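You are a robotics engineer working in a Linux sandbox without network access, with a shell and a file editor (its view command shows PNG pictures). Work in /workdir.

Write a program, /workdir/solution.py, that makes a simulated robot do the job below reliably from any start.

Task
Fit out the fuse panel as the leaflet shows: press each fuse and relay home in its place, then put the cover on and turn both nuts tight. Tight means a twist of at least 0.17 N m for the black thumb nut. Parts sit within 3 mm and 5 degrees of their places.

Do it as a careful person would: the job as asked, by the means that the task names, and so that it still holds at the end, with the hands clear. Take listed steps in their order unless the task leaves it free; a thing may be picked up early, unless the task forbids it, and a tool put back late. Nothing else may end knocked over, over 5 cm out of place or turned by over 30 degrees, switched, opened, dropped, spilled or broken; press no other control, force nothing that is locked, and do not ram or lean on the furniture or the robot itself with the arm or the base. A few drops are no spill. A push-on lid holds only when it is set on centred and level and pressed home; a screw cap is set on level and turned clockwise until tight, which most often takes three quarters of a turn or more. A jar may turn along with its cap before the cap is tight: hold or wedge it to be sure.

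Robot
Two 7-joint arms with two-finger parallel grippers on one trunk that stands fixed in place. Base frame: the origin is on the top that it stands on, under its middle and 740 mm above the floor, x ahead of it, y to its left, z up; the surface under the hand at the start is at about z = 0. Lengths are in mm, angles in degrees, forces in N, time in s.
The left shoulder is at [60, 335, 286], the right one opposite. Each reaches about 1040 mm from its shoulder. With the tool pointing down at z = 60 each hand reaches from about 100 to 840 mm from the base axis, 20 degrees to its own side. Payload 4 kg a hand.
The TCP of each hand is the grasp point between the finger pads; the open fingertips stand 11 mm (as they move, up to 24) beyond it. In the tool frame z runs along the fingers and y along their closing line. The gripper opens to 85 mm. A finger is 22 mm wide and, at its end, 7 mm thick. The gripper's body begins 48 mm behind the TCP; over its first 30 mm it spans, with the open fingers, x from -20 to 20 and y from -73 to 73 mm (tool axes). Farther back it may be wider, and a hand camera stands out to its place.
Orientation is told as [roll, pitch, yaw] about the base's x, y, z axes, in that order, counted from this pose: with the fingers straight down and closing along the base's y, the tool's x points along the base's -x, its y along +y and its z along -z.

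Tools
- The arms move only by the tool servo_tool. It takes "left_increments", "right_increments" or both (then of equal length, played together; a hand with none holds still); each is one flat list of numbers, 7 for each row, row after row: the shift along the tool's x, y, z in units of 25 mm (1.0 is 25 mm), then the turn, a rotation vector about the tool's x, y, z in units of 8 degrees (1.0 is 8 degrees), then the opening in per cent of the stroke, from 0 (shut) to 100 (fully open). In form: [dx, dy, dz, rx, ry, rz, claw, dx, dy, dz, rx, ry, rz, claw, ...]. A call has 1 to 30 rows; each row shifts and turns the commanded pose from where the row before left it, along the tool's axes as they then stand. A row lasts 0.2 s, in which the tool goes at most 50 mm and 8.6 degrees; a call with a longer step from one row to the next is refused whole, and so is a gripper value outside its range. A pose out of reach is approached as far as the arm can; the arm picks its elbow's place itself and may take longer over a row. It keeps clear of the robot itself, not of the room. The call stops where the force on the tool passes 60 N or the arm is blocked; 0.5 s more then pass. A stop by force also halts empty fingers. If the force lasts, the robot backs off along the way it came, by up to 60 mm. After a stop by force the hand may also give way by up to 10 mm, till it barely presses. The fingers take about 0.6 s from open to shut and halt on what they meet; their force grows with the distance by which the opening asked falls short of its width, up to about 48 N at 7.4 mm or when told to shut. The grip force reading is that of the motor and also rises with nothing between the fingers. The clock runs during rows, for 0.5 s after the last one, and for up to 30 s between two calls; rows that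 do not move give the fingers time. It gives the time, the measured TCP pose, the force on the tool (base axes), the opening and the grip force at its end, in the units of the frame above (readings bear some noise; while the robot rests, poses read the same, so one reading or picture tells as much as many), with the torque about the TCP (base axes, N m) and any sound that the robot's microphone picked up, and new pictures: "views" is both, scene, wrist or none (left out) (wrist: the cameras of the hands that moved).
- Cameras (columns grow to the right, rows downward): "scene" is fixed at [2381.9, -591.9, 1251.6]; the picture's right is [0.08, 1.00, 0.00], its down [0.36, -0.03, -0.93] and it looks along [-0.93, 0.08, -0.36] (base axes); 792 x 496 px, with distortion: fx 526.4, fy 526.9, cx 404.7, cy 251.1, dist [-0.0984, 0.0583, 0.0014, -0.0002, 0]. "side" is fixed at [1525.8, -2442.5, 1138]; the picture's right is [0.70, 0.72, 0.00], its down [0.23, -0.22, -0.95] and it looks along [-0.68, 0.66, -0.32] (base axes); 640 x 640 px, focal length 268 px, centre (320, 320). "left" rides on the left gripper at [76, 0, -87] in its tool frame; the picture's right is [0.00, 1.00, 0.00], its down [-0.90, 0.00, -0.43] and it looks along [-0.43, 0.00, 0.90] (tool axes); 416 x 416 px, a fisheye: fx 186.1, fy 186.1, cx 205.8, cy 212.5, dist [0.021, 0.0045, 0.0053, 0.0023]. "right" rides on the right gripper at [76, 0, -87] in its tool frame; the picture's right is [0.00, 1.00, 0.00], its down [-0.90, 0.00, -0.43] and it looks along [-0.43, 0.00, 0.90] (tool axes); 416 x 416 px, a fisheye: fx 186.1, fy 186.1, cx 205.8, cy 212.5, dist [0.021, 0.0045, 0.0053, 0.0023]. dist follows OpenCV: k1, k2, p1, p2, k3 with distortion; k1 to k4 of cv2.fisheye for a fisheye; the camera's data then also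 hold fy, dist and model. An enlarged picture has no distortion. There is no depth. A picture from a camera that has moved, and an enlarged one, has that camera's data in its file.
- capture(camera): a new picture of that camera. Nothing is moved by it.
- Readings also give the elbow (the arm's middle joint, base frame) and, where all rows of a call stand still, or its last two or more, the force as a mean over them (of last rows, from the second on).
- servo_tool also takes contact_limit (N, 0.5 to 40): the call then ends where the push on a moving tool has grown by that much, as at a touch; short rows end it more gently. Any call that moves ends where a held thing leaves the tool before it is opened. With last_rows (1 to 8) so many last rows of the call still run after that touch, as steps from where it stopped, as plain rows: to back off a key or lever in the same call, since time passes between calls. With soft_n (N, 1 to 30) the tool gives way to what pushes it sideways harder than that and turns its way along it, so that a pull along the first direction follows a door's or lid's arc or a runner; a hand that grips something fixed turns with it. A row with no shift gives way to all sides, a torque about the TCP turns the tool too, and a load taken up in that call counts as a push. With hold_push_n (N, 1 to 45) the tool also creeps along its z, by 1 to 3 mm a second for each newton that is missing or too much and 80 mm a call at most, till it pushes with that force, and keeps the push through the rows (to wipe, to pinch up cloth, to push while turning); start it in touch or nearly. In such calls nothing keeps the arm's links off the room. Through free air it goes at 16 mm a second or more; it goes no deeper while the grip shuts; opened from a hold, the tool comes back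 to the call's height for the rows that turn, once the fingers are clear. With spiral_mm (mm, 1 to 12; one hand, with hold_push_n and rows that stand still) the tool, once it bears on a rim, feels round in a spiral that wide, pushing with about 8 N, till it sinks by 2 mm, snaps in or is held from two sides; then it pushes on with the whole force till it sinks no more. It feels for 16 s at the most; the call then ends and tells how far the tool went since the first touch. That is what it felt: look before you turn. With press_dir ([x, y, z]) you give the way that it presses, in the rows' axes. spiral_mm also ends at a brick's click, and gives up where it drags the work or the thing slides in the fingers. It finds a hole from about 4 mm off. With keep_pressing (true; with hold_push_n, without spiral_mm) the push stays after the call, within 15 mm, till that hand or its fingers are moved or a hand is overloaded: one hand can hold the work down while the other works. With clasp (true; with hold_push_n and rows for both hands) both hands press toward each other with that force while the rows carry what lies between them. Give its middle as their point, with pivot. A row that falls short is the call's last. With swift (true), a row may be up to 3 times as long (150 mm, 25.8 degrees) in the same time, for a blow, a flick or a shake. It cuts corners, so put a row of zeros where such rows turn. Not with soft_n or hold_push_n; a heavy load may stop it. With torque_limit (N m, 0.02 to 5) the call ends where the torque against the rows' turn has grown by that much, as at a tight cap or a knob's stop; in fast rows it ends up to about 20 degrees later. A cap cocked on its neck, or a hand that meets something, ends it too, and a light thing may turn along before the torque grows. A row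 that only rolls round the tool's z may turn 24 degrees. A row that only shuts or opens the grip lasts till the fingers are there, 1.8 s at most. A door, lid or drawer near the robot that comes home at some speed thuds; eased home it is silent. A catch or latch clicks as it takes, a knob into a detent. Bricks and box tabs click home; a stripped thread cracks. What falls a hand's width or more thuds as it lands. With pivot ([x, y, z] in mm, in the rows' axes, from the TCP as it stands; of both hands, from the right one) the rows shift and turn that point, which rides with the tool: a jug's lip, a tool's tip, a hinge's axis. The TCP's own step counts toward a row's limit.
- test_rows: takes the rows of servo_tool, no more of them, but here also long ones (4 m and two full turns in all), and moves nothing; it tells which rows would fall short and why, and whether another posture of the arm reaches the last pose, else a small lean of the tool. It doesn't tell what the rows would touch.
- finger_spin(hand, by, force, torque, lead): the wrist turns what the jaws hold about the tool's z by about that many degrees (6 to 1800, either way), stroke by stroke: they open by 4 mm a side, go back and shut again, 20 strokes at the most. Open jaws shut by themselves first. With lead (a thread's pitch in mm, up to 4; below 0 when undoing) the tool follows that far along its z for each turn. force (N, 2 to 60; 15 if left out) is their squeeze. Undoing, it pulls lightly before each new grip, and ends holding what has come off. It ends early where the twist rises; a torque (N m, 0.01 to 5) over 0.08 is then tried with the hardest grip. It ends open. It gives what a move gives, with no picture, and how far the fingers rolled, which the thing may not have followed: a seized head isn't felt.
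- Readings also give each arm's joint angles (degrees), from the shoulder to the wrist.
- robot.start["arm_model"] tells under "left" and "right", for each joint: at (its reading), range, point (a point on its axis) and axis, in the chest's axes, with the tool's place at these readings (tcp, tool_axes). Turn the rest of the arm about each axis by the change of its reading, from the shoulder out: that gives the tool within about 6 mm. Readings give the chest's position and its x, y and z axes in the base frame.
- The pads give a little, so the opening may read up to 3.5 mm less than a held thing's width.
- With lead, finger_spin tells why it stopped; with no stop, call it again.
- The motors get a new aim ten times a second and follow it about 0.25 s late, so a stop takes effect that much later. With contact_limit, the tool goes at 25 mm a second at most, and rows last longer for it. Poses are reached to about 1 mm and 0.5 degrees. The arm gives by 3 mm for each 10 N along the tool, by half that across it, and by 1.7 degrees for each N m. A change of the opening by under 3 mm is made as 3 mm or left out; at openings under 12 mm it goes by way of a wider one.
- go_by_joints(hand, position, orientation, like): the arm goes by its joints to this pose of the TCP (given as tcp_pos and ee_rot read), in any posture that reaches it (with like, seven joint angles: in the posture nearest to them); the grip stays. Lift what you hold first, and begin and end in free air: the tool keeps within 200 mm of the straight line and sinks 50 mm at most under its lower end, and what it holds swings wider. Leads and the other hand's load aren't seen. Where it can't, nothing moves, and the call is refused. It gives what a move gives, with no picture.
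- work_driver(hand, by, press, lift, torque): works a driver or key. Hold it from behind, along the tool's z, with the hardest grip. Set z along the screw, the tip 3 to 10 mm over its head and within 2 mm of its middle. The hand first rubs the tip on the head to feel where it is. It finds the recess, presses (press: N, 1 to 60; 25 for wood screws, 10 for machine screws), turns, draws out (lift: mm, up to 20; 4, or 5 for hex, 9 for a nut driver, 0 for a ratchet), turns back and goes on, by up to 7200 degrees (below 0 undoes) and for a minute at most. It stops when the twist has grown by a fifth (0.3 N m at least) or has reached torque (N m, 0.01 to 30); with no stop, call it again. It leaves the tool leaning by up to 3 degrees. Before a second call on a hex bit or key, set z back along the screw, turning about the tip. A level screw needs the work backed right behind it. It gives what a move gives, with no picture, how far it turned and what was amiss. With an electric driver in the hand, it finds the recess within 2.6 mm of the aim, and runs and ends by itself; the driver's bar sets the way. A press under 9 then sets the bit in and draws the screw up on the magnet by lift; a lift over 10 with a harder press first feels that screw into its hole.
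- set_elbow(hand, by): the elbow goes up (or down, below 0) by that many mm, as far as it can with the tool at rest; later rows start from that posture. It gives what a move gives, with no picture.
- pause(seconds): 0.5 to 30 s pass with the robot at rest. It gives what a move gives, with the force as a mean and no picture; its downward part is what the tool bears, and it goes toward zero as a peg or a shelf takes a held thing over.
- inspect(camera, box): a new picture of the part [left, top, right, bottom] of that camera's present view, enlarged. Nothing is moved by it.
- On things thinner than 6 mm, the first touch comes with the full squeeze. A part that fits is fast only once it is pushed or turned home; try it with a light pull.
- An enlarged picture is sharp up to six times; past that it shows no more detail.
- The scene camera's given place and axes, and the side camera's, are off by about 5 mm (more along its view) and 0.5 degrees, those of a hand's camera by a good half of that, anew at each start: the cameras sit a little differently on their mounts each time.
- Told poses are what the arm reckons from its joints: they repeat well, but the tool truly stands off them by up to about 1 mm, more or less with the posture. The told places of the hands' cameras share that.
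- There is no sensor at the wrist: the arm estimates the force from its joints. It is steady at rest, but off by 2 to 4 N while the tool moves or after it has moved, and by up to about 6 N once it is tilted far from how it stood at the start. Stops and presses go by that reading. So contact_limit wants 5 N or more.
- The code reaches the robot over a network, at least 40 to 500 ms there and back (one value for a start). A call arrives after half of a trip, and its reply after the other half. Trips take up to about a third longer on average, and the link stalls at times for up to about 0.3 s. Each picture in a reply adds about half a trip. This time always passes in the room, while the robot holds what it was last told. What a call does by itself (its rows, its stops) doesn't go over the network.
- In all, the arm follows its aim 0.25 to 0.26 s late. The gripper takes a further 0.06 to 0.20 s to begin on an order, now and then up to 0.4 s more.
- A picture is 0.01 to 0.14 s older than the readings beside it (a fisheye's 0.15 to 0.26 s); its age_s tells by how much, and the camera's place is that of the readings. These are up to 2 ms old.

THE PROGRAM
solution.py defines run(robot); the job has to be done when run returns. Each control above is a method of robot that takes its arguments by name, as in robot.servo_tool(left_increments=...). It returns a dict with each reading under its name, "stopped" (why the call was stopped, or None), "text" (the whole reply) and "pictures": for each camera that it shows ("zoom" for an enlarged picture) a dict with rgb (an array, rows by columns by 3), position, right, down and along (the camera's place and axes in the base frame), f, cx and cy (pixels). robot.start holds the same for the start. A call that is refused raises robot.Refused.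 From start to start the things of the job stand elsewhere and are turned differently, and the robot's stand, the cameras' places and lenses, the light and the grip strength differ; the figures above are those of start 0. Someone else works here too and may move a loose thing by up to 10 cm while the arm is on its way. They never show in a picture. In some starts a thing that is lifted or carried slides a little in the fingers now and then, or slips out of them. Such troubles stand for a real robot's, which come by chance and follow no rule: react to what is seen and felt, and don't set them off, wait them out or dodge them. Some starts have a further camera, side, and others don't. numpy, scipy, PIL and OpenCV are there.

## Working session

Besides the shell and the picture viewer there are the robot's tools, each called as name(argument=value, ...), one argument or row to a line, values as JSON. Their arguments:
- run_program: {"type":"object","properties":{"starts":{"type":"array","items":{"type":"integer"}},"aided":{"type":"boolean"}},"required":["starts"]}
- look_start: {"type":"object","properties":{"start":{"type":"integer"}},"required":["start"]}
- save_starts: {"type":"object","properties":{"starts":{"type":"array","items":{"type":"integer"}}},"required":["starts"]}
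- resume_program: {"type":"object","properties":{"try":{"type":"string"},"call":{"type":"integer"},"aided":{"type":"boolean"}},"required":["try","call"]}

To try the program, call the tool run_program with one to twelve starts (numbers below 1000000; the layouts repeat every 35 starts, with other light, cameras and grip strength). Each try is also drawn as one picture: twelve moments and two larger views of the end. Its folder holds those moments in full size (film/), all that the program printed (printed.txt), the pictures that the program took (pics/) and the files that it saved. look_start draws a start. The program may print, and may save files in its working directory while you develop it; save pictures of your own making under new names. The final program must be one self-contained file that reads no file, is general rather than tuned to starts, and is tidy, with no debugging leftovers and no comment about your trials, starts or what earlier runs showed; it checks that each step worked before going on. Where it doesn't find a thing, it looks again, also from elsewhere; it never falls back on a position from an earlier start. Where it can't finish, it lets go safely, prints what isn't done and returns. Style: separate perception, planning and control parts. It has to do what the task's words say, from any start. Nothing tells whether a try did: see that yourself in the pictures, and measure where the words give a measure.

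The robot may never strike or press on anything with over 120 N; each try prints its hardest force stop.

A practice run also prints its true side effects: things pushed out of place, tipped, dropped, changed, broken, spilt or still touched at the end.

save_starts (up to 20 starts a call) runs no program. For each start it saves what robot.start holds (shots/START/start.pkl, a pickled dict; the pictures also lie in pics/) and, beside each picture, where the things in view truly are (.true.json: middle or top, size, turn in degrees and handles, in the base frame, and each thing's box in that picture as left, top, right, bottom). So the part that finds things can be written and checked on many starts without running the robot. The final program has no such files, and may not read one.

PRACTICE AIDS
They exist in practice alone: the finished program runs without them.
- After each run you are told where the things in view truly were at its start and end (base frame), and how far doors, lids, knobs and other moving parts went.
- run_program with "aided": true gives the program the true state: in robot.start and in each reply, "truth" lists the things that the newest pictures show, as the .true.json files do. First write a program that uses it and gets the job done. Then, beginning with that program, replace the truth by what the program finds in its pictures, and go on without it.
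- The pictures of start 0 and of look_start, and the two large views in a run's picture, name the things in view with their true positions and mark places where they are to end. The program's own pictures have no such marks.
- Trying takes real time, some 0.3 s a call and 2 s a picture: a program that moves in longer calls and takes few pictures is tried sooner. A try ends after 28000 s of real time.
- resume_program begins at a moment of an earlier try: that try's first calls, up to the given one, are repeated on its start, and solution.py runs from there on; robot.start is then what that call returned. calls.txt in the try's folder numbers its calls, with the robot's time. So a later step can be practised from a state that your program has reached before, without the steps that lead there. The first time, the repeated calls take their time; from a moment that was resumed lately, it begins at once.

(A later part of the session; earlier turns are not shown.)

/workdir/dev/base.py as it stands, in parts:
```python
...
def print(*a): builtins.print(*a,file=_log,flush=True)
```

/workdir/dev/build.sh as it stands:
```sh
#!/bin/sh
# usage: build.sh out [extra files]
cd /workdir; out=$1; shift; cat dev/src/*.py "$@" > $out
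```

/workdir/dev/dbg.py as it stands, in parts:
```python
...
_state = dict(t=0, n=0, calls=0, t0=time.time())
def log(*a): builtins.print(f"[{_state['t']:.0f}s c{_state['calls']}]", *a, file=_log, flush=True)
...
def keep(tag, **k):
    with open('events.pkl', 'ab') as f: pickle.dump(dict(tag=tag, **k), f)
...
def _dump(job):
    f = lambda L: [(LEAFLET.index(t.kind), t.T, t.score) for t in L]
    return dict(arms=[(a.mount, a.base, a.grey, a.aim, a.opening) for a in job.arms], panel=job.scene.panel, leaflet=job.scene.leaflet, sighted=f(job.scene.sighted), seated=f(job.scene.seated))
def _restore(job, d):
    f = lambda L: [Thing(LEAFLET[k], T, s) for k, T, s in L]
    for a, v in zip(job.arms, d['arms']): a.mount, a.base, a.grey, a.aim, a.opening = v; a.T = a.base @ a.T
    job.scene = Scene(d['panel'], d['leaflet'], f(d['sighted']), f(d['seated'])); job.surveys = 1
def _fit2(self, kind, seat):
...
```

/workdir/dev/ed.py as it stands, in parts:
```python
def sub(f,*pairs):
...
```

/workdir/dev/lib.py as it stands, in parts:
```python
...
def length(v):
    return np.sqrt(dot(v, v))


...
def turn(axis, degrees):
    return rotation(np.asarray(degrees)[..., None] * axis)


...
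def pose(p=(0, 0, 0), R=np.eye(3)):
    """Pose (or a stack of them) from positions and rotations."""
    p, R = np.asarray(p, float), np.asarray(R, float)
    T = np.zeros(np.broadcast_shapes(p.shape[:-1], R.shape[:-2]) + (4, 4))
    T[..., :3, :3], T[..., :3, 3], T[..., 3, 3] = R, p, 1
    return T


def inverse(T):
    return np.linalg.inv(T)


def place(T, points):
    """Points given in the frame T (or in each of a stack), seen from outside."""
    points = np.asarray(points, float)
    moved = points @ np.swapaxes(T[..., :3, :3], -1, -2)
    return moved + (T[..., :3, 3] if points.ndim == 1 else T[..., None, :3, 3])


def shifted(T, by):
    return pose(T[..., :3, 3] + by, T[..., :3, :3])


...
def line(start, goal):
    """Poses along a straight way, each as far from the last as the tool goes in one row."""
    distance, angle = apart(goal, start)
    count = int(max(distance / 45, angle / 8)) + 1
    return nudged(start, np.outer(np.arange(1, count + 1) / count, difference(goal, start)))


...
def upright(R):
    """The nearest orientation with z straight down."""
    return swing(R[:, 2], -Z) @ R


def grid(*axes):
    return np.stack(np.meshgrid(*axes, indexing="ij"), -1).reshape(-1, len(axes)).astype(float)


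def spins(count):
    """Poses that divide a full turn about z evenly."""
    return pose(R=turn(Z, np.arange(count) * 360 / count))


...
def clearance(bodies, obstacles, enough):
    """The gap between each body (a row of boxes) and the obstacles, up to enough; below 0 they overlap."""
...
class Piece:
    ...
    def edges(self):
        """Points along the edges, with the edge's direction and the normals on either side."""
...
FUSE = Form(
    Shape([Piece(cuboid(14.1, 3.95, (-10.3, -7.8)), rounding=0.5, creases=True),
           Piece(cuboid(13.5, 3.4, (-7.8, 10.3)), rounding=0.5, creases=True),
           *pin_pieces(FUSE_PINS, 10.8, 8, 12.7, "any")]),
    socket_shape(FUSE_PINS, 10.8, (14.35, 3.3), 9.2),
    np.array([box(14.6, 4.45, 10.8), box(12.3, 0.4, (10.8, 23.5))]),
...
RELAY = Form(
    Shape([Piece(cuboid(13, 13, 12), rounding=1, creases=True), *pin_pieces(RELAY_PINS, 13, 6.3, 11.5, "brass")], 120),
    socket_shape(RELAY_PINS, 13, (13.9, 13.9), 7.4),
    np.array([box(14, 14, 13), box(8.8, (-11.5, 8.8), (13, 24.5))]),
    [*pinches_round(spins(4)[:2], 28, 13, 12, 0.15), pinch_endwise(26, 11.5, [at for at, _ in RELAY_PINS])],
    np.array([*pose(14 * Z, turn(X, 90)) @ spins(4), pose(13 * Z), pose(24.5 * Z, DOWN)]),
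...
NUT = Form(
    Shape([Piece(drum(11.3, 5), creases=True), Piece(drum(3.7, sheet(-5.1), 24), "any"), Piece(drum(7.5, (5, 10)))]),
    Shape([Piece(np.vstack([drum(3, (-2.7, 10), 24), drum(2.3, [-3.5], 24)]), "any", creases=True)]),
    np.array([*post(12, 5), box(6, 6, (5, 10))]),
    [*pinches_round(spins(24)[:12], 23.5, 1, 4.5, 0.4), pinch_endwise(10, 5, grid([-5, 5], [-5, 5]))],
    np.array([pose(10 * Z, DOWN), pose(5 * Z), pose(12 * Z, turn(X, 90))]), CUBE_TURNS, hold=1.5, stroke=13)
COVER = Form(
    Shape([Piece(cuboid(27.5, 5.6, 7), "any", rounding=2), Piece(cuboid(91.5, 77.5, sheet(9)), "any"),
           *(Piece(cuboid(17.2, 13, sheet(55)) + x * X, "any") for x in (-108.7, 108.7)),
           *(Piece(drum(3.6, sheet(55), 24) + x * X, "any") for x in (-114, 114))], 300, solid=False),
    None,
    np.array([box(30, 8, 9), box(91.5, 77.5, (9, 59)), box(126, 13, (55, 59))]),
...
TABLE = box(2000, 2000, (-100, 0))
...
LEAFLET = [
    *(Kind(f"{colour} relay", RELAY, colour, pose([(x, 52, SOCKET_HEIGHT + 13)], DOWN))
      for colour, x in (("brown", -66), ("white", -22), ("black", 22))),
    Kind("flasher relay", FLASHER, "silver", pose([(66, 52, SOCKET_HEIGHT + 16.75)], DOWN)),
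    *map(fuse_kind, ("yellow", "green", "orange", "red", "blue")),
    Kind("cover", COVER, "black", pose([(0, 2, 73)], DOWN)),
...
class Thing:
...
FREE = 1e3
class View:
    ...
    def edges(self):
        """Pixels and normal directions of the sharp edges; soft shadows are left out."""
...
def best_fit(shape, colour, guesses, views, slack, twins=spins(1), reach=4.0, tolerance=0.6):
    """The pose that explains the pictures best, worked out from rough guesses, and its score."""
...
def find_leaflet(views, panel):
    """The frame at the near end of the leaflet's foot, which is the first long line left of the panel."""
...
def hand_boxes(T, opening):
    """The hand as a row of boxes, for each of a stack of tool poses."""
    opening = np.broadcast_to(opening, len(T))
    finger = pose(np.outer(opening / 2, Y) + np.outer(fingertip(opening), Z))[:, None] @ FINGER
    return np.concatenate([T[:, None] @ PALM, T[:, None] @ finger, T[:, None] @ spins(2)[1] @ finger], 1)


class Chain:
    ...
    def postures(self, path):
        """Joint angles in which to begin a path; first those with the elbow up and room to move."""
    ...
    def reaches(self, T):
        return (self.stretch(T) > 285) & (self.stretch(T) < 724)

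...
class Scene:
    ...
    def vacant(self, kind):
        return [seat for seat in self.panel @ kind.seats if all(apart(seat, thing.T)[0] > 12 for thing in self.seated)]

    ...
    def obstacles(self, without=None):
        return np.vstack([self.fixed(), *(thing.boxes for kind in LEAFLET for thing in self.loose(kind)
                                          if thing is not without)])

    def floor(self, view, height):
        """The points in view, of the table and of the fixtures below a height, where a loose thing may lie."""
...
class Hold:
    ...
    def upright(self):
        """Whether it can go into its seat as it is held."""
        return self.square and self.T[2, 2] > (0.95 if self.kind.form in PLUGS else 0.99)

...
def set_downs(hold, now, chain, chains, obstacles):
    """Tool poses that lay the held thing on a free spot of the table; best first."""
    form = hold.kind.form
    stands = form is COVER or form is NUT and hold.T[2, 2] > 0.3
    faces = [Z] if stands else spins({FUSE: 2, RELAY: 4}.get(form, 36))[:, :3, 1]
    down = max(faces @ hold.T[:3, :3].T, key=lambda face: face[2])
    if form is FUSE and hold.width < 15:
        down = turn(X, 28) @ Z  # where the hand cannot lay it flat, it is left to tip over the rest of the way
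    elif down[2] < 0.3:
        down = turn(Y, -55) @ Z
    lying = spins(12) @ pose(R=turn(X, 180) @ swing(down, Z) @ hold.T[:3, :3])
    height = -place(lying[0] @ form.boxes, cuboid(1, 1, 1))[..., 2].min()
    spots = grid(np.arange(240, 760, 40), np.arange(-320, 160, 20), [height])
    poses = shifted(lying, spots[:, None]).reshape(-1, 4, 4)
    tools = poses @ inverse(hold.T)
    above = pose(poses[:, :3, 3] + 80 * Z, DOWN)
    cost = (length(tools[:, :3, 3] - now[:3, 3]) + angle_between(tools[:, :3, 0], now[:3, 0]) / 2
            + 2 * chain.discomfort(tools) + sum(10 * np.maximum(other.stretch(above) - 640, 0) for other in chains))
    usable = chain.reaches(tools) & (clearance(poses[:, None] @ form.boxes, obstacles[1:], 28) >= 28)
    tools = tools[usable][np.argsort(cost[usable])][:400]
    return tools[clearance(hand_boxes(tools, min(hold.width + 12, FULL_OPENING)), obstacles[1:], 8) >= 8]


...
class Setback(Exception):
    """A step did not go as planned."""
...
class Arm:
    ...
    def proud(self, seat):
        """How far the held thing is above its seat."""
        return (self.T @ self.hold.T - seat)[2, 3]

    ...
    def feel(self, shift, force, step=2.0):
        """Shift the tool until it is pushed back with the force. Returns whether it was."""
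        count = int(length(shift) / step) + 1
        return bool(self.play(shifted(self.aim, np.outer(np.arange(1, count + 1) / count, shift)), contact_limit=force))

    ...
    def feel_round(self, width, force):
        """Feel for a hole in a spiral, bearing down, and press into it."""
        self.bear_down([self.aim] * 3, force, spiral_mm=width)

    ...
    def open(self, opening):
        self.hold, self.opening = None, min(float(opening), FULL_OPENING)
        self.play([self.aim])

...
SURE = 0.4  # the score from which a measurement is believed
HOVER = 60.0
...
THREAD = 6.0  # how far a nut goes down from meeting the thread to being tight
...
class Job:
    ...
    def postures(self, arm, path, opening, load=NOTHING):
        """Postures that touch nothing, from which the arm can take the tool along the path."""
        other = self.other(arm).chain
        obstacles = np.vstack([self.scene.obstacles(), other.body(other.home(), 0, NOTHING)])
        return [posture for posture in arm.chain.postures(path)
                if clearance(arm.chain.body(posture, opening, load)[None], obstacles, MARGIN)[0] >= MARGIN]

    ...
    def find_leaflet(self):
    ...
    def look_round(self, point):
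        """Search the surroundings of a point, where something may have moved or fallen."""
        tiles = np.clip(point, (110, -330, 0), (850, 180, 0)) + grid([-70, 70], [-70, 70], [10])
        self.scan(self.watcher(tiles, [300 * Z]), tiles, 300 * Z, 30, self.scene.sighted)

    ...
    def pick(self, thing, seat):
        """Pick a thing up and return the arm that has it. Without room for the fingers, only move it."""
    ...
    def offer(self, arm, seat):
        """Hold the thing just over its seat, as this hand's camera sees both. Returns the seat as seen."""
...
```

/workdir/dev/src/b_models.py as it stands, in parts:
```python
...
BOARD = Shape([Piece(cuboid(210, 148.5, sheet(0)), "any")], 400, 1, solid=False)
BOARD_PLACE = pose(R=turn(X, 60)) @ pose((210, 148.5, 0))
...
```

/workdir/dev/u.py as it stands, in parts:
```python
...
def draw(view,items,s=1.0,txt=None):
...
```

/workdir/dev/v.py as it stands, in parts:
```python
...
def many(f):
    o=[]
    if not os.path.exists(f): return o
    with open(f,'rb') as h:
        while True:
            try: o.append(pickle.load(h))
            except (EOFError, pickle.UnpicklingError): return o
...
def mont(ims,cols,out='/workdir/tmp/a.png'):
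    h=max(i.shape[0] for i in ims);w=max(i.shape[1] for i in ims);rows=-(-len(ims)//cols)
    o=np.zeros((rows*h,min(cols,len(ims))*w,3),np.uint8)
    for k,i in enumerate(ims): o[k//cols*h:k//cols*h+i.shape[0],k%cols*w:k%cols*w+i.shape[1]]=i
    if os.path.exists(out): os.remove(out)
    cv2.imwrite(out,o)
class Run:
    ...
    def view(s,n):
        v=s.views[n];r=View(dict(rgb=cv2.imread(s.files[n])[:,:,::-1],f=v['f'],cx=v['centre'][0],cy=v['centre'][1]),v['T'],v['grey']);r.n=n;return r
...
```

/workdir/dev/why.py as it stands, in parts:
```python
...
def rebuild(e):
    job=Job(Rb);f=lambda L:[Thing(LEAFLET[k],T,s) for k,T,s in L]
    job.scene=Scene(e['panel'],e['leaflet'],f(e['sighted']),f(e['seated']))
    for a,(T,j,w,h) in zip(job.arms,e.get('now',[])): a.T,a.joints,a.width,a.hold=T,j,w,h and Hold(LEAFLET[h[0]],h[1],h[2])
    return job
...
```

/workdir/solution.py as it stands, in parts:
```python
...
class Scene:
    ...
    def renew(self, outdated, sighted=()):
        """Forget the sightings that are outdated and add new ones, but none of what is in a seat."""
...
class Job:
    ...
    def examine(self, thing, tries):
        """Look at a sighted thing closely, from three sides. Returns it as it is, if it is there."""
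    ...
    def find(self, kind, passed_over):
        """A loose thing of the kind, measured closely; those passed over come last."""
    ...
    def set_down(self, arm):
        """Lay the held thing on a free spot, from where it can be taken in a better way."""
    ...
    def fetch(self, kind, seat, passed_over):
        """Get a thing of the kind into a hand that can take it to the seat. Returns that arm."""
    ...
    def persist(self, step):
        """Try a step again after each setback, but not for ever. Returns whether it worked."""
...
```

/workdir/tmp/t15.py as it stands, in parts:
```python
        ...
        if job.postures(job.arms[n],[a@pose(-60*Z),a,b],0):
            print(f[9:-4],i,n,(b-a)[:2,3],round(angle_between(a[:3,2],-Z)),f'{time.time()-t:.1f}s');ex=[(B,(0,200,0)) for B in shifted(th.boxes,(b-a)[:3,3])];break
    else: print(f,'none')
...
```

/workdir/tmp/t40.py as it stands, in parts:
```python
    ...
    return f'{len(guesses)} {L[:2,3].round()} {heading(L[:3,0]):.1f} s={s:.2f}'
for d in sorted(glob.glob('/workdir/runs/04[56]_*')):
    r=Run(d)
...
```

View /workdir/tmp/a.png

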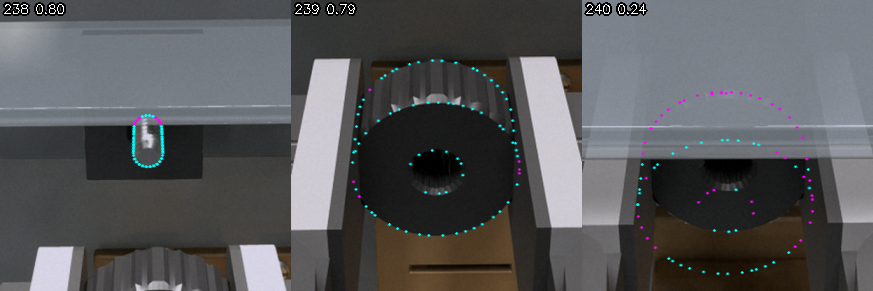

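```bash
cd /workdir; cat > tmp/t42.py <<'E'
from why import *
ims=[]
for name in ('046_start137','046_start140','046_start148'):
    r=Run(name);e=[e for e in r.events if 'leaflet' in e][0]
    ns=[v['n'] for v in r.views if v['radius']==150][:6]
    ims+=[draw(r.view(n),[(BOARD,e['leaflet']@BOARD_PLACE)],0.5,name[-3:]) for n in ns]
mont(ims,6)
E
dev/py tmp/t42.py; sed -n 213,222p dev/src/b_models.py; sed -n 231,272p dev/src/b_models.py; cat tmp/x.py | head -40; cat dev/res.py
```

```text
# The panel's frame lies on the table under the middle of its inner row of fuses.
SOCKET_HEIGHT = 24
STUDS = pose([(-114, 2, 0), (114, 2, 0)])
FIXTURES = np.array([
    box(128, (-80, 84), (0, 4)), box(87.5, (-72.5, 76.5), (0, SOCKET_HEIGHT)),
    *(stud @ solid for stud in STUDS for solid in (*post(10, (0, 14)), box(3, 3, (0, 31.5)))),
    box((-334, -164), (-76.5, 15), (0, 17)), box((-345, -154), (-76.5, 15), (0, 3)),
    box((-339, -163), (50.5, 90.5), (0, 16)), box((-349.5, -153), (50.5, 90.5), (0, 3))])
EASEL = np.array([pose(R=turn(X, -25)) @ box((-6, 426), (-2, 130), (0, 305))])  # in the frame of its near corner
@dataclass(eq=False)
class Kind:
    name: str
    form: Form
    colour: str
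    seats: np.ndarray  # in the panel's frame

    @property
    def sure(self):
        """The score from which a close sighting is believed; plain grey things are the easiest to mistake."""
        return 0.46 if self.form is NUT else 0.4 if self.colour in ("white", "silver", "black") else 0.36


def fuse_kind(colour):
    rows = {0: "yellow blue green orange yellow green", -46: "green yellow red yellow blue orange"}
    at = [(28 * i - 70, y, SOCKET_HEIGHT + 10.8)
          for y, row in rows.items() for i, name in enumerate(row.split()) if name == colour]
    return Kind(f"{colour} fuse", FUSE, colour, pose(at, tool_axes(90)))


LEAFLET = [
    *(Kind(f"{colour} relay", RELAY, colour, pose([(x, 52, SOCKET_HEIGHT + 13)], DOWN))
      for colour, x in (("brown", -66), ("white", -22), ("black", 22))),
    Kind("flasher relay", FLASHER, "silver", pose([(66, 52, SOCKET_HEIGHT + 16.75)], DOWN)),
    *map(fuse_kind, ("yellow", "green", "orange", "red", "blue")),
    Kind("cover", COVER, "black", pose([(0, 2, 73)], DOWN)),
    Kind("thumb nut", NUT, "black", STUDS @ spins(2) @ pose(28.5 * Z, DOWN))]
PANEL = Shape([Piece(place(seat, piece.corners), "any") for kind in LEAFLET if kind.form in PLUGS
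               for seat in kind.seats for piece in kind.form.socket.pieces], 600, 1, solid=False)


@dataclass(eq=False)
class Thing:
    kind: Kind
    T: np.ndarray
    score: float = 1.0

    @property
    def boxes(self):
        return self.T @ self.kind.form.boxes


def _run(robot):
    job = Job(robot); job.persist(job.prepare); keep('state', calls=_state['calls'], **_dump(job)); log(job.scene.leaflet[:3, 3])
    kind = LEAFLET[-2]
    job.persist(lambda: job.drag(job.find(kind, [])))
    job.find(kind, [])
"""res.py RUN index [extra files]: builds solution.py that resumes from the index-th saved state"""
import sys,os,pickle;sys.path.insert(0,'/workdir/dev')
from v import *
R=Run(sys.argv[1]);S=[e for e in R.events if e['tag']=='state'][int(sys.argv[2])]
open('/workdir/tmp/state.py','w').write(f"STATE = pickle.loads({pickle.dumps(S)!r})\ndef _run(robot):\n    job = Job(robot); _restore(job, STATE); job.work()\n")
os.system('/workdir/dev/build.sh solution.py dev/dbg.py tmp/state.py '+' '.join(sys.argv[3:]));print(R.d,'call',S['calls'])
```

View /workdir/tmp/a.png

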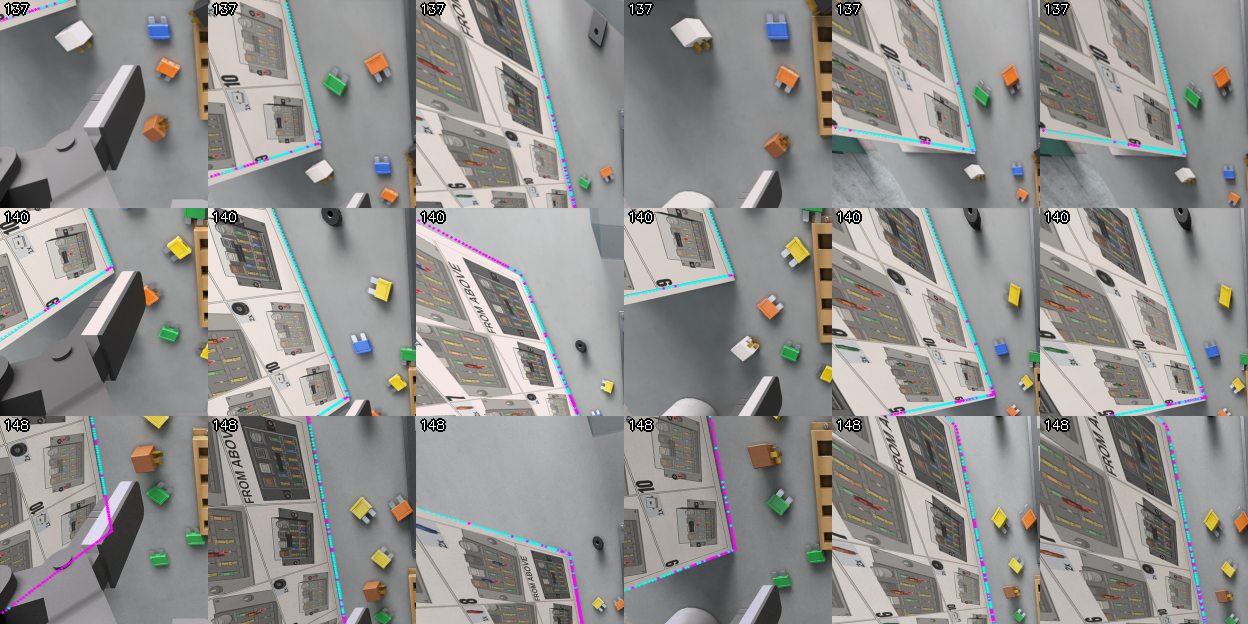

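```bash
cd /workdir; cat > tmp/t41.py <<'E'
from why import *
import glob,collections
out=[]
for d in sorted(glob.glob('/workdir/runs/04[46]*')):
    ev=many(d+'/events.pkl');S=collections.defaultdict(list)
    for e in ev:
        if e['tag']=='refine' and list(e['slack'])==[0.2, 0.2, 2, 0.5, 0.5, 0.1]:
            S[round(e['T'][0,3]/50)].append((e['S'][2,3]-28.5,e['s']))
    for k,v in list(S.items())[:1]: print(d[-3:],k*50,' '.join(f'{h:.1f}/{100*s:.0f}' for h,s in v))
E
dev/py tmp/t41.py
```

```text
120 400 5.2/75 3.9/82 2.7/80 1.6/80 0.7/75 -0.1/78
122 350 5.5/86 4.4/75 2.8/86 1.4/81 0.7/82 0.7/80
123 450 5.7/39 4.0/42 2.7/40 1.6/34 0.2/32 0.6/31
125 450 5.3/75 4.1/79 2.3/83 1.7/81 0.2/75 0.2/80
132 450 4.8/44 3.7/43 2.5/35 1.2/35 -0.1/30 -0.3/31
139 450 5.3/83 4.1/87 2.9/85 1.3/86 -0.1/82 0.3/85
147 400 5.2/32 4.3/36 2.7/31 1.0/26 0.6/24 0.4/22
149 400 5.2/44 3.5/38 2.3/32 1.0/32 -0.0/27 -0.0/30
151 450 4.4/68 4.0/73 2.1/68 0.8/78 0.2/80 -0.2/84
152 450 5.1/45 4.2/46 2.4/41 1.2/33 0.2/31 0.1/31
153 450 5.0/77 3.8/77 2.2/82 1.3/73 0.0/75 -0.1/81
127 450 5.4/81 4.2/78 2.9/79 1.8/81 0.6/79 0.6/78
128 450 5.7/40 4.2/35 3.0/29 1.6/27 0.3/27 1.3/22
134 450 5.1/80 4.1/86 2.7/80 1.8/83 0.4/84 0.4/82
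137 450 5.4/86 4.3/82 2.8/84 1.2/85 0.4/85 0.5/84
138 450 5.3/43 4.4/36 3.4/33 1.6/28 1.5/30 0.9/27
140 450 4.8/75 3.5/77 2.4/64 1.5/77 -0.1/79 0.1/81
142 450 5.7/79 4.4/78 3.1/82 1.6/78 0.5/81 0.4/84
144 400 5.2/79 4.1/82 3.0/85 1.0/85 0.4/86 0.1/82
146 450 4.9/40 3.7/36 2.6/33 1.3/25 -0.0/25 0.1/24
148 450 5.3/42 4.1/41 2.7/39 1.3/29 0.4/27 0.7/28
```

```bash
cd /workdir; cat dev/ed.py; cat > tmp/e.py <<'E'
from ed import sub
sub('c_see', ('def find_leaflet(views, panel):', '    return board @ inverse(BOARD_PLACE)\n'), '''def long_lines(points):
    """The straight runs of over 200 mm among points of the table: for each its length and a frame in its middle."""
    lines = []
    for R in turn(Z, np.arange(-30, 30, 0.5)):
        along, across = np.floor((points @ R)[:, :2] / (4, 3)).T
        row, cell = np.divmod(np.unique(1000 * across + along + 100), 1000)
        ends = np.flatnonzero(np.abs(np.diff(cell, append=1e9)) + 9 * np.diff(row, append=1e9) > 3)
        for first, last in zip(np.r_[0, ends + 1], ends):
            if last - first > 50:
                lines.append((4 * (last - first), pose(R @ (4 * cell[first] + 2 * (last - first) - 400, 3 * row[first], 0), R)))
    return lines
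XXX
''')
E

```

```text
def sub(f,*pairs):
    f='/workdir/dev/src/'+f+'.py' if '/' not in f else f
    s=open(f).read()
    for a,b in zip(pairs[::2],pairs[1::2]):
        if isinstance(a,tuple):
            assert s.count(a[0])==1,(s.count(a[0]),a[0]);i=s.index(a[0]);j=s.index(a[1],i+1) if a[1] else len(s);s=s[:i]+b+s[j:]
        else:
            assert s.count(a)==1,(s.count(a),a);s=s.replace(a,b)
    open(f,'w').write(s)
```

```bash
cd /workdir; cat > tmp/e.py <<'E'
from ed import sub
sub('c_see', ('def find_leaflet(views, panel):', None), '''def long_lines(points):
    """The straight runs of over 200 mm among points of the table: the length of each, and a frame at its near end."""
    for R in turn(Z, np.arange(-30, 30, 0.5)):
        along, across = np.floor((points @ R)[:, :2] / (4, 3)).T
        row, cell = np.divmod(np.unique(1000 * across + along + 100), 1000)
        ends = np.flatnonzero(np.abs(np.diff(cell, append=1e9)) + 9 * np.diff(row, append=1e9) > 3)
        for first, last in zip(np.r_[0, ends + 1], ends):
            if last - first > 50:
                yield 4 * (last - first), pose(R @ (4 * (cell[first] - 100), 3 * row[first], 0), R)


def find_leaflet(views, panel):
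    """The frame at the near end of the leaflet's foot: the first long line left of the panel with a board on it."""
    def leftness(line):
        return place(line[1], line[0] / 2 * X)[1]

    rays = [(view.T[:3, 3], view.rays(view.edges[0])) for view in views]
    points = np.vstack([eye - sight * eye[2] / sight[:, 2:] for eye, sight in rays])
    points = points[(points[:, 1] > panel[1, 3] + 125) & (length(points - (500, 200, 0)) < 400)]
    lines = sorted(long_lines(points), key=leftness)
    while lines:
        count = sum(leftness(line) < leftness(lines[0]) + 25 for line in lines)
        (span, foot), lines = max(lines[:count], key=lambda line: line[0]), lines[count:]
        shifts = grid(np.arange(-130, 70, 3) + span / 2, np.arange(-18, 13, 3), np.arange(-2, 3))
        guesses = foot @ pose(shifts * (X + Y), turn(Z, shifts[:, 2])) @ pose(-span / 2 * X) @ BOARD_PLACE
        board, score = best_fit(BOARD, None, guesses, views, [FREE, FREE, 0.1, 0.1, 0.1, FREE], reach=3, tolerance=1.5)
        if score > 0.4:
            return board @ inverse(BOARD_PLACE)
    return None


''')
sub('d_plan', '''    @property
    def endwise(self):''', '''    @property
    def underside(self):
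        """The direction, in the tool's frame, of the side on which it can best be put down."""
        form = self.kind.form
        stands = form is COVER or form is NUT and self.T[2, 2] > 0.3
        faces = [Z] if stands else spins({FUSE: 2, RELAY: 4}.get(form, 36))[:, :3, 1]
        return max(faces @ self.T[:3, :3].T, key=lambda face: face[2])

    @property
    def layable(self):
        """Whether the hand and its camera clear the table with that side down."""
        return self.underside[2] > 0.45 and self.underside[0] < 0.6

    @property
    def endwise(self):''',
'''    form = hold.kind.form
    stands = form is COVER or form is NUT and hold.T[2, 2] > 0.3
    faces = [Z] if stands else spins({FUSE: 2, RELAY: 4}.get(form, 36))[:, :3, 1]
    down = max(faces @ hold.T[:3, :3].T, key=lambda face: face[2])
''', '''    form, down = hold.kind.form, hold.underside
''',
'''    return seats[np.argsort(-room)[:np.sum(room > 0.5)]]''','''    return seats[np.argsort(0.3 * np.arange(len(seats)) - room)[:np.sum(room > 0.5)]]''')
sub('f_job', '''            awkward = (5 * (not hold.upright and not hold.passable) + 6 * (hold.T[2, 2] < -0.75)
                       + 9 * (form is NUT and hold.T[2, 2] < 0.45))
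''', '''            awkward = 5 * (not hold.upright and not hold.passable) + 6 * (hold.T[2, 2] < -0.75)
            if form is NUT:  # it is righted by quarter turns: from its back onto its rim, and from there onto its boss
                awkward += 12 * (hold.T[2, 2] < 0.45) + 25 * (not hold.layable)
''',
'def check_hold(self, arm, slack):','def check_hold(self, arm, slack, sure=0.2):',
'''        if score > 0.2:
            arm.hold.T''','''        if score > sure:
            arm.hold.T''',
('        for _ in range(3):\n            seat = self.offer(arm, seat)\n            arm.feel(-(NUT.stroke','        raise Setback("the thumb nut did not go over'),
'''        for _ in range(3):
            stud = self.offer(arm, seat)
            arm.feel(-(NUT.stroke + 6) * Z, 6)
            if arm.proud(stud) > THREAD + 1.5:
                arm.feel_round(3, 8)
            self.check_hold(arm, [1, 0.3, 3, 0.5, 3, 0.5], SURE)
            if -3 < arm.proud(stud) - THREAD < 2:
                self.pending = partial(self.tighten, arm, arm.hold.kind, pose(stud[:3, 3], upright(arm.T[:3, :3])))
                return arm.open(arm.width + 8)
            arm.feel(HOVER * Z, 40, 5)
''',
'''            self.look_round(trouble[-1])
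''','''            with suppress(Setback):
                self.look_round(trouble[-1])
''')
sub('a_head','from dataclasses import','from contextlib import suppress\nfrom dataclasses import')
E
dev/py tmp/e.py; dev/build.sh dev/lib.py; head -30 dev/src/a_head.py; cat > tmp/t43.py <<'E'
from why import *
import glob,time
r=Run('046_start146');e=[e for e in r.events if e['tag']=='travel'][0]
job=rebuild(e);kind=LEAFLET[-1];seat=job.scene.vacant(kind)[0]
import lib
class Stop(Exception):pass
def look(self,*a): raise Stop
lib.Arm.look=look
lib.Arm.open=lambda s,o:None
lib.Job.park=lambda s,a:None
lib.Job.reach=lambda s,a,p:True
og=lib.grasps
def gr(*a):
    for o in og(*a):
        last[:]=o;yield o
lib.grasps=gr;last=[]
for at in [(640,-160),(518,103),(300,-200),(760,60)]:
  for rest in (1,2):
    for yaw in ((0,) if rest==1 else (0,90,180,270)):
        th=Thing(kind,pose((*at,0),turn(Z,yaw))@NUT.rests[rest]);job.scene.sighted=[th];t=time.time()
        try: job.pick(th,seat)
        except Stop:
            n,T,op,h=last;a=job.arms[n];job.scene.sighted=[]
            sp=set_downs(h,T,a.chain,[job.right.chain],job.scene.obstacles())
            ok=next((i for i,s in enumerate(sp[:60]) if job.postures(a,[shifted(s,60*Z),s,s@pose(-60*Z)],23,h.boxes)),None)
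            print(at,rest,yaw,a.side,h.T[:3,3],h.T[:3,2].round(2).tolist(),h.underside.round(2).tolist(),h.layable,ok,clearance(hand_boxes(sp[:1],37),TABLE[None],20),f'{time.time()-t:.1f}s')
        except Exception as x: print(at,rest,yaw,repr(x))
for d in sorted(glob.glob('/workdir/runs/04[56]_*')):
    r=Run(d)
    e=[e for e in r.events if 'leaflet' in e][0]
    views=[r.view(v['n']) for v in r.views if v['radius']==150][:6]
    L=find_leaflet(views,e['panel']);print(d[-3:],(L-e['leaflet'])[:2,3],end=' ')
E
dev/py tmp/t43.py
```

```text
"""Fit out the fuse panel: relays, fuses, cover and thumb nuts, in the leaflet's order.

The parts lie on their sides, so one hand picks a part from above and passes it to the other, which
takes it by its head and presses it home. Lengths are in mm, angles in degrees, poses are 4x4
matrices in the base frame unless a name says otherwise.
"""
import itertools
from collections import deque
from contextlib import suppress
from dataclasses import dataclass, field
from functools import cache, cached_property, partial

import cv2
import numpy as np
from scipy import ndimage
from scipy.optimize import least_squares
from scipy.sparse.csgraph import dijkstra
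from scipy.spatial import ConvexHull
from scipy.spatial.transform import Rotation

# ======================================================================================
# Geometry
# ======================================================================================

X, Y, Z = np.eye(3)
DOWN = np.diag([-1.0, 1.0, -1.0])


def length(v):
    return np.sqrt(dot(v, v))
(640, -160) 1 0 right [ 9.  -0.  20.7] [-0.71, 0.0, -0.71] [-0.71, 0.0, 0.71] True 0 [-2.7] 2.8s
(640, -160) 2 0 right [ 0.   0.  17.4] [-0.87, -0.0, 0.5] [-0.87, -0.0, 0.5] True 0 [-2.2] 1.1s
(640, -160) 2 90 right [ 0.   0.  17.4] [-0.87, 0.0, 0.5] [-0.87, 0.0, 0.5] True 0 [-2.2] 1.1s
(640, -160) 2 180 right [ 0.   0.  17.4] [-0.87, 0.0, 0.5] [-0.87, 0.0, 0.5] True 0 [-2.2] 1.0s
(640, -160) 2 270 right [ 0.   0.  19.1] [-1.0, 0.0, -0.0] [-0.0, 0.0, 1.0] True 0 [8.4] 1.1s
(518, 103) 1 0 left [ 9.   0.  20.7] [-0.71, 0.0, -0.71] [-0.71, -0.0, 0.71] True 0 [-3.6] 2.5s
(518, 103) 2 0 left [ 0.   0.  19.1] [-1.0, 0.0, -0.0] [-0.0, 0.0, 1.0] True 0 [8.4] 1.6s
(518, 103) 2 90 left [ 0.   0.  17.4] [-0.87, 0.0, 0.5] [-0.87, 0.0, 0.5] True 1 [-2.2] 1.3s
(518, 103) 2 180 left [ 0.   0.  17.4] [-0.87, 0.0, 0.5] [-0.87, 0.0, 0.5] True 1 [-2.2] 1.2s
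(518, 103) 2 270 left [ 0.   0.  17.4] [-0.87, 0.0, 0.5] [-0.87, 0.0, 0.5] True 1 [-2.2] 1.2s
(300, -200) 1 0 right [ 9.  -0.  20.7] [-0.71, -0.0, -0.71] [-0.7, 0.09, 0.7] True 0 [-4.8] 2.2s
(300, -200) 2 0 right [ 0.   0.  17.4] [-0.87, -0.0, 0.5] [-0.87, -0.0, 0.5] True 0 [-2.2] 1.1s
(300, -200) 2 90 left [ 0.   0.  17.4] [-0.87, 0.0, 0.5] [-0.87, 0.0, 0.5] True 0 [-2.2] 1.6s
(300, -200) 2 180 right [ 6.   0.  19.1] [-0.87, 0.0, 0.5] [-0.87, 0.0, 0.5] True 0 [-6.5] 1.1s
(300, -200) 2 270 right [-0.   0.  17.4] [-0.87, 0.0, 0.5] [-0.87, 0.0, 0.5] True 0 [-2.2] 1.2s
(760, 60) 1 0 left [ 9.  -0.  20.7] [-0.71, -0.0, -0.71] [-0.7, -0.09, 0.7] True 0 [-5.4] 2.0s
(760, 60) 2 0 left [ 6.   0.  19.1] [-0.87, 0.0, 0.5] [-0.87, 0.0, 0.5] True 1 [-6.5] 1.1s
(760, 60) 2 90 left [-0.   0.  17.4] [-0.87, 0.0, 0.5] [-0.87, 0.0, 0.5] True 1 [-2.2] 1.2s
(760, 60) 2 180 right [ 6.  -0.  19.1] [-0.87, -0.0, 0.5] [-0.87, -0.0, 0.5] True 0 [-6.5] 1.0s
(760, 60) 2 270 left [ 0.   0.  19.1] [0.97, 0.0, -0.26] [0.26, -0.0, 0.97] True 0 [5.6] 1.0s
104 [0. 0.] 125 [0. 0.] 127 [0.1 0.1] 128 [0. 0.] 134 [0. 0.] 136 [340.5 -31.7] 137 [-8.2  0.9] 138 [0. 0.] 140 [0. 0.] 142 [0. 0.] 144 [0. 0.] 146 [0. 0.] 148 [0. 0.] 154 [0. 0.] 
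```

```bash
cd /workdir; cat > tmp/e.py <<'E'
from ed import sub
sub('d_plan', '''    usable = chain.reaches(tools) & (clearance(poses''','''    if form is NUT:  # on its rim it is best taken from the robot's side, with its boss pointing away
        cost -= 80 * np.minimum(poses[:, 0, 2], 0.5)
    usable = chain.reaches(tools) & (clearance(poses''')
sub('/workdir/dev/dbg.py','a.T = a.base @ a.T\n','a.aim = a.T = a.base @ a.T; a.opening = min(a.width, 85)\n')
E
dev/py tmp/e.py; dev/build.sh dev/lib.py; cd dev; python res.py 046_start146 -1; sed -n 1312,1318p ../runs/046_start146/calls.txt
```

```text
/workdir/runs/046_start146 call 1943
1312 2657.3 s go_by_joints
1313 2659.5 s go_by_joints
1314 2663.8 s servo_tool
1315 2665.0 s servo_tool
1316 2666.1 s servo_tool
1317 2668.6 s go_by_joints
1318 2673.0 s go_by_joints
```

resume_program(
  try="046_start146",
  call=1316,
)

```text
start 146: the program ran to its end; ended at 3121 s after 156 calls; force stops 0; side effects: none; picture: runs/047_start146/film.png
truly, at the start (base frame, mm): panel cover middle [916.0, 174.0, 34.0], turned 76.0 degrees; yellow blade fuse middle [402.0, -276.0, 4.0], turned -107.0 degrees; yellow blade fuse middle [539.0, -260.0, 4.0], turned -163.0 degrees; yellow blade fuse middle [453.0, 13.0, 8.0], turned 174.0 degrees; yellow blade fuse middle [544.0, -182.0, 4.0], turned -163.0 degrees; green blade fuse middle [177.0, 22.0, 4.0], turned 3.0 degrees; green blade fuse middle [222.0, -45.0, 5.0], turned -180.0 degrees; green blade fuse middle [272.0, 99.0, 4.0], turned -18.0 degrees; orange blade fuse middle [569.0, 101.0, 4.0], turned -34.0 degrees; orange blade fuse middle [458.0, 91.0, 4.0], turned -115.0 degrees; red blade fuse middle [370.0, 94.0, 4.0], turned -159.0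 degrees; blue blade fuse middle [220.0, -199.0, 4.0], turned 41.0 degrees; blue blade fuse middle [341.0, -213.0, 4.0], turned 123.0 degrees; brown relay middle [312.0, -308.0, 14.0], turned -106.0 degrees; white relay middle [411.0, -150.0, 14.0], turned 99.0 degrees; black relay middle [495.0, -157.0, 14.0], turned -78.0 degrees
truly, at the end (base frame, mm): panel cover middle [911.0, 169.0, 34.0], turned 75.0 degrees; yellow blade fuse middle [622.0, -40.0, 29.0], turned -180.0 degrees; yellow blade fuse middle [594.0, -86.0, 29.0], turned 180.0 degrees; yellow blade fuse middle [510.0, -40.0, 29.0], turned -180.0 degrees; yellow blade fuse middle [538.0, -86.0, 28.0], turned 180.0 degrees; green blade fuse middle [510.0, -86.0, 29.0], turned -180.0 degrees; green blade fuse middle [566.0, -40.0, 29.0], turned -180.0 degrees; green blade fuse middle [650.0, -40.0, 32.0], turned 180.0 degrees; orange blade fuse middle [594.0, -40.0, 29.0], turned -180.0 degrees; orange blade fuse middle [650.0, -86.0, 29.0], turned -180.0 degrees; red blade fuse middle [566.0, -86.0, 28.0], turned -180.0 degrees; blue blade fuse middle [622.0, -86.0, 28.0], turned 180.0 degrees; blue blade fuse middle [553.0, -40.0, 39.0], turned -179.0 degrees; brown relay middle [514.0, 12.0, 32.0], turned 0.0 degrees; white relay middle [558.0, 12.0, 32.0], turned 0.0 degrees; black relay middle [602.0, 12.0, 32.0], turned 0.0 degrees
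```

```bash
cd /workdir; cat > tmp/x.py <<'E'


def _run(robot):
    job = Job(robot); job.persist(job.prepare); keep('state', calls=_state['calls'], **_dump(job)); log(job.scene.leaflet[:3, 3])
    kind = LEAFLET[-1]
    boxes = NUT.boxes
    for n in range(2):
        seat = job.scene.vacant(kind)[n]
        def mess():
            thing = job.find(kind, [])
            for k in range(4):
                if thing.T[2, 2] > 0.9: break
                fake = thing.T @ pose(R=turn(X, 180))
                if k == 0:
                    NUT.boxes = boxes[:4]
                thing.T = fake
                arm = job.pick(thing, seat)
                job.set_down(arm)
                thing = job.examine(job.scene.sighted[0], 0)
            NUT.boxes = boxes
            thing.score = 1.5; job.scene.renew(lambda o: False)
        job.persist(mess); NUT.boxes = boxes
        log('==== MESSED')
        def right():
            arm = job.fetch(kind, seat, [])
            log('==== RIGHTED'); job.check_hold(arm, [1.5, 0.3, 1.5, 0.5, 1, 0.5]); job.set_down(arm)
            job.scene.sighted[0].score = 0.5; job.scene.renew(lambda o: False)
        job.persist(right)
E
dev/build.sh solution.py dev/dbg.py tmp/x.py
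```

```text
(no output)
```

run_program(
  starts=[136,146,128],
)

```text
start 136: the program ran to its end; ended at 811 s after 420 calls; force stops 0; side effects: none; picture: runs/048_start136/film.png
truly, at the start (base frame, mm): panel cover middle [899.0, 38.0, 34.0], turned -163.0 degrees; yellow blade fuse middle [125.0, -117.0, 4.0], turned -55.0 degrees; yellow blade fuse middle [467.0, -12.0, 14.0], turned 98.0 degrees; yellow blade fuse middle [455.0, 18.0, 8.0], turned -122.0 degrees; yellow blade fuse middle [470.0, -71.0, 8.0], turned -156.0 degrees; green blade fuse middle [686.0, 136.0, 4.0], turned 87.0 degrees; green blade fuse middle [579.0, -128.0, 7.0], turned -90.0 degrees; green blade fuse middle [515.0, -179.0, 4.0], turned -122.0 degrees; orange blade fuse middle [158.0, -23.0, 4.0], turned -58.0 degrees; orange blade fuse middle [654.0, -174.0, 4.0], turned -91.0 degrees; red blade fuse middle [208.0, 127.0, 4.0], turned -21.0 degrees; blue blade fuse middle [570.0, 86.0, 4.0], turned -26.0 degrees; blue blade fuse middle [470.0, 165.0, 4.0], turned 82.0 degrees; brown relay middle [370.0, -185.0, 14.0], turned -83.0 degrees; white relay middle [296.0, -174.0, 14.0], turned 178.0 degrees; black relay middle [466.0, 85.0, 14.0], turned 180.0 degrees
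truly, at the end (base frame, mm): panel cover middle [899.0, 38.0, 34.0], turned -163.0 degrees; yellow blade fuse middle [125.0, -117.0, 4.0], turned -55.0 degrees; yellow blade fuse middle [467.0, -12.0, 14.0], turned 98.0 degrees; yellow blade fuse middle [455.0, 18.0, 8.0], turned -122.0 degrees; yellow blade fuse middle [470.0, -71.0, 8.0], turned -156.0 degrees; green blade fuse middle [686.0, 136.0, 4.0], turned 87.0 degrees; green blade fuse middle [579.0, -128.0, 7.0], turned -90.0 degrees; green blade fuse middle [515.0, -179.0, 4.0], turned -122.0 degrees; orange blade fuse middle [158.0, -23.0, 4.0], turned -58.0 degrees; orange blade fuse middle [654.0, -174.0, 4.0], turned -91.0 degrees; red blade fuse middle [208.0, 127.0, 4.0], turned -21.0 degrees; blue blade fuse middle [570.0, 86.0, 4.0], turned -26.0 degrees; blue blade fuse middle [470.0, 165.0, 4.0], turned 82.0 degrees; brown relay middle [370.0, -185.0, 14.0], turned -83.0 degrees; white relay middle [290.0, -280.0, 14.0], turned -165.0 degrees; black relay middle [466.0, 85.0, 14.0], turned 180.0 degrees

start 146: the program ran to its end; ended at 811 s after 410 calls; force stops 0; side effects: none; picture: runs/048_start146/film.png
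truly, at the start (base frame, mm): panel cover middle [916.0, 174.0, 34.0], turned 76.0 degrees; yellow blade fuse middle [402.0, -276.0, 4.0], turned -107.0 degrees; yellow blade fuse middle [539.0, -260.0, 4.0], turned -163.0 degrees; yellow blade fuse middle [453.0, 13.0, 8.0], turned 174.0 degrees; yellow blade fuse middle [544.0, -182.0, 4.0], turned -163.0 degrees; green blade fuse middle [177.0, 22.0, 4.0], turned 3.0 degrees; green blade fuse middle [222.0, -45.0, 5.0], turned -180.0 degrees; green blade fuse middle [272.0, 99.0, 4.0], turned -18.0 degrees; orange blade fuse middle [569.0, 101.0, 4.0], turned -34.0 degrees; orange blade fuse middle [458.0, 91.0, 4.0], turned -115.0 degrees; red blade fuse middle [370.0, 94.0, 4.0], turned -159.0 degrees; blue blade fuse middle [220.0, -199.0, 4.0], turned 41.0 degrees; blue blade fuse middle [341.0, -213.0, 4.0], turned 123.0 degrees; brown relay middle [312.0, -308.0, 14.0], turned -106.0 degrees; white relay middle [411.0, -150.0, 14.0], turned 99.0 degrees; black relay middle [495.0, -157.0, 14.0], turned -78.0 degrees
truly, at the end (base frame, mm): panel cover middle [916.0, 174.0, 34.0], turned 76.0 degrees; yellow blade fuse middle [402.0, -276.0, 4.0], turned -107.0 degrees; yellow blade fuse middle [539.0, -260.0, 4.0], turned -163.0 degrees; yellow blade fuse middle [453.0, 13.0, 8.0], turned 174.0 degrees; yellow blade fuse middle [544.0, -182.0, 4.0], turned -163.0 degrees; green blade fuse middle [177.0, 22.0, 4.0], turned 3.0 degrees; green blade fuse middle [222.0, -45.0, 5.0], turned -180.0 degrees; green blade fuse middle [272.0, 99.0, 4.0], turned -18.0 degrees; orange blade fuse middle [569.0, 101.0, 4.0], turned -34.0 degrees; orange blade fuse middle [458.0, 91.0, 4.0], turned -115.0 degrees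; red blade fuse middle [370.0, 94.0, 4.0], turned -159.0 degrees; blue blade fuse middle [220.0, -199.0, 4.0], turned 41.0 degrees; blue blade fuse middle [341.0, -213.0, 4.0], turned 123.0 degrees; brown relay middle [312.0, -308.0, 14.0], turned -106.0 degrees; white relay middle [411.0, -150.0, 14.0], turned 99.0 degrees; black relay middle [495.0, -157.0, 14.0], turned -78.0 degrees

start 128: the program ran to its end; ended at 345 s after 174 calls; force stops 0; side effects: none; picture: runs/048_start128/film.png
truly, at the start (base frame, mm): panel cover middle [891.0, 93.0, 34.0], turned -95.0 degrees; yellow blade fuse middle [349.0, -4.0, 4.0], turned -10.0 degrees; yellow blade fuse middle [473.0, -44.0, 21.0], turned -58.0 degrees; yellow blade fuse middle [144.0, 7.0, 4.0], turned 137.0 degrees; yellow blade fuse middle [303.0, -250.0, 4.0], turned 3.0 degrees; green blade fuse middle [333.0, -308.0, 4.0], turned 155.0 degrees; green blade fuse middle [250.0, 134.0, 4.0], turned -65.0 degrees; green blade fuse middle [164.0, -69.0, 4.0], turned 1.0 degrees; orange blade fuse middle [444.0, -143.0, 4.0], turned 10.0 degrees; orange blade fuse middle [563.0, -230.0, 4.0], turned 58.0 degrees; red blade fuse middle [447.0, -3.0, 8.0], turned -180.0 degrees; blue blade fuse middle [494.0, 113.0, 4.0], turned 80.0 degrees; blue blade fuse middle [754.0, -166.0, 4.0], turned -62.0 degrees; brown relay middle [374.0, 103.0, 14.0], turned -89.0 degrees; white relay middle [259.0, 239.0, 14.0], turned 29.0 degrees; black relay middle [430.0, 147.0, 14.0], turned 87.0 degrees
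truly, at the end (base frame, mm): panel cover middle [891.0, 93.0, 34.0], turned -95.0 degrees; yellow blade fuse middle [349.0, -4.0, 4.0], turned -10.0 degrees; yellow blade fuse middle [473.0, -44.0, 21.0], turned -58.0 degrees; yellow blade fuse middle [303.0, -250.0, 4.0], turned 3.0 degrees; green blade fuse middle [333.0, -308.0, 4.0], turned 155.0 degrees; green blade fuse middle [250.0, 134.0, 4.0], turned -65.0 degrees; orange blade fuse middle [444.0, -143.0, 4.0], turned 10.0 degrees; orange blade fuse middle [563.0, -230.0, 4.0], turned 58.0 degrees; red blade fuse middle [447.0, -3.0, 8.0], turned -180.0 degrees; blue blade fuse middle [494.0, 113.0, 4.0], turned 80.0 degrees; blue blade fuse middle [754.0, -166.0, 4.0], turned -62.0 degrees; brown relay middle [374.0, 103.0, 14.0], turned -89.0 degrees; white relay middle [259.0, 239.0, 14.0], turned 29.0 degrees; black relay middle [430.0, 147.0, 14.0], turned 87.0 degrees; flasher relay middle [388.0, -163.0, 15.0], turned 34.0 degrees; black thumb nut middle [672.0, 118.0, 8.0], turned 40.0 degrees
.9: break
       ^^^^^^^
AttributeError: 'NoneType' object has no attribute 'T'
```

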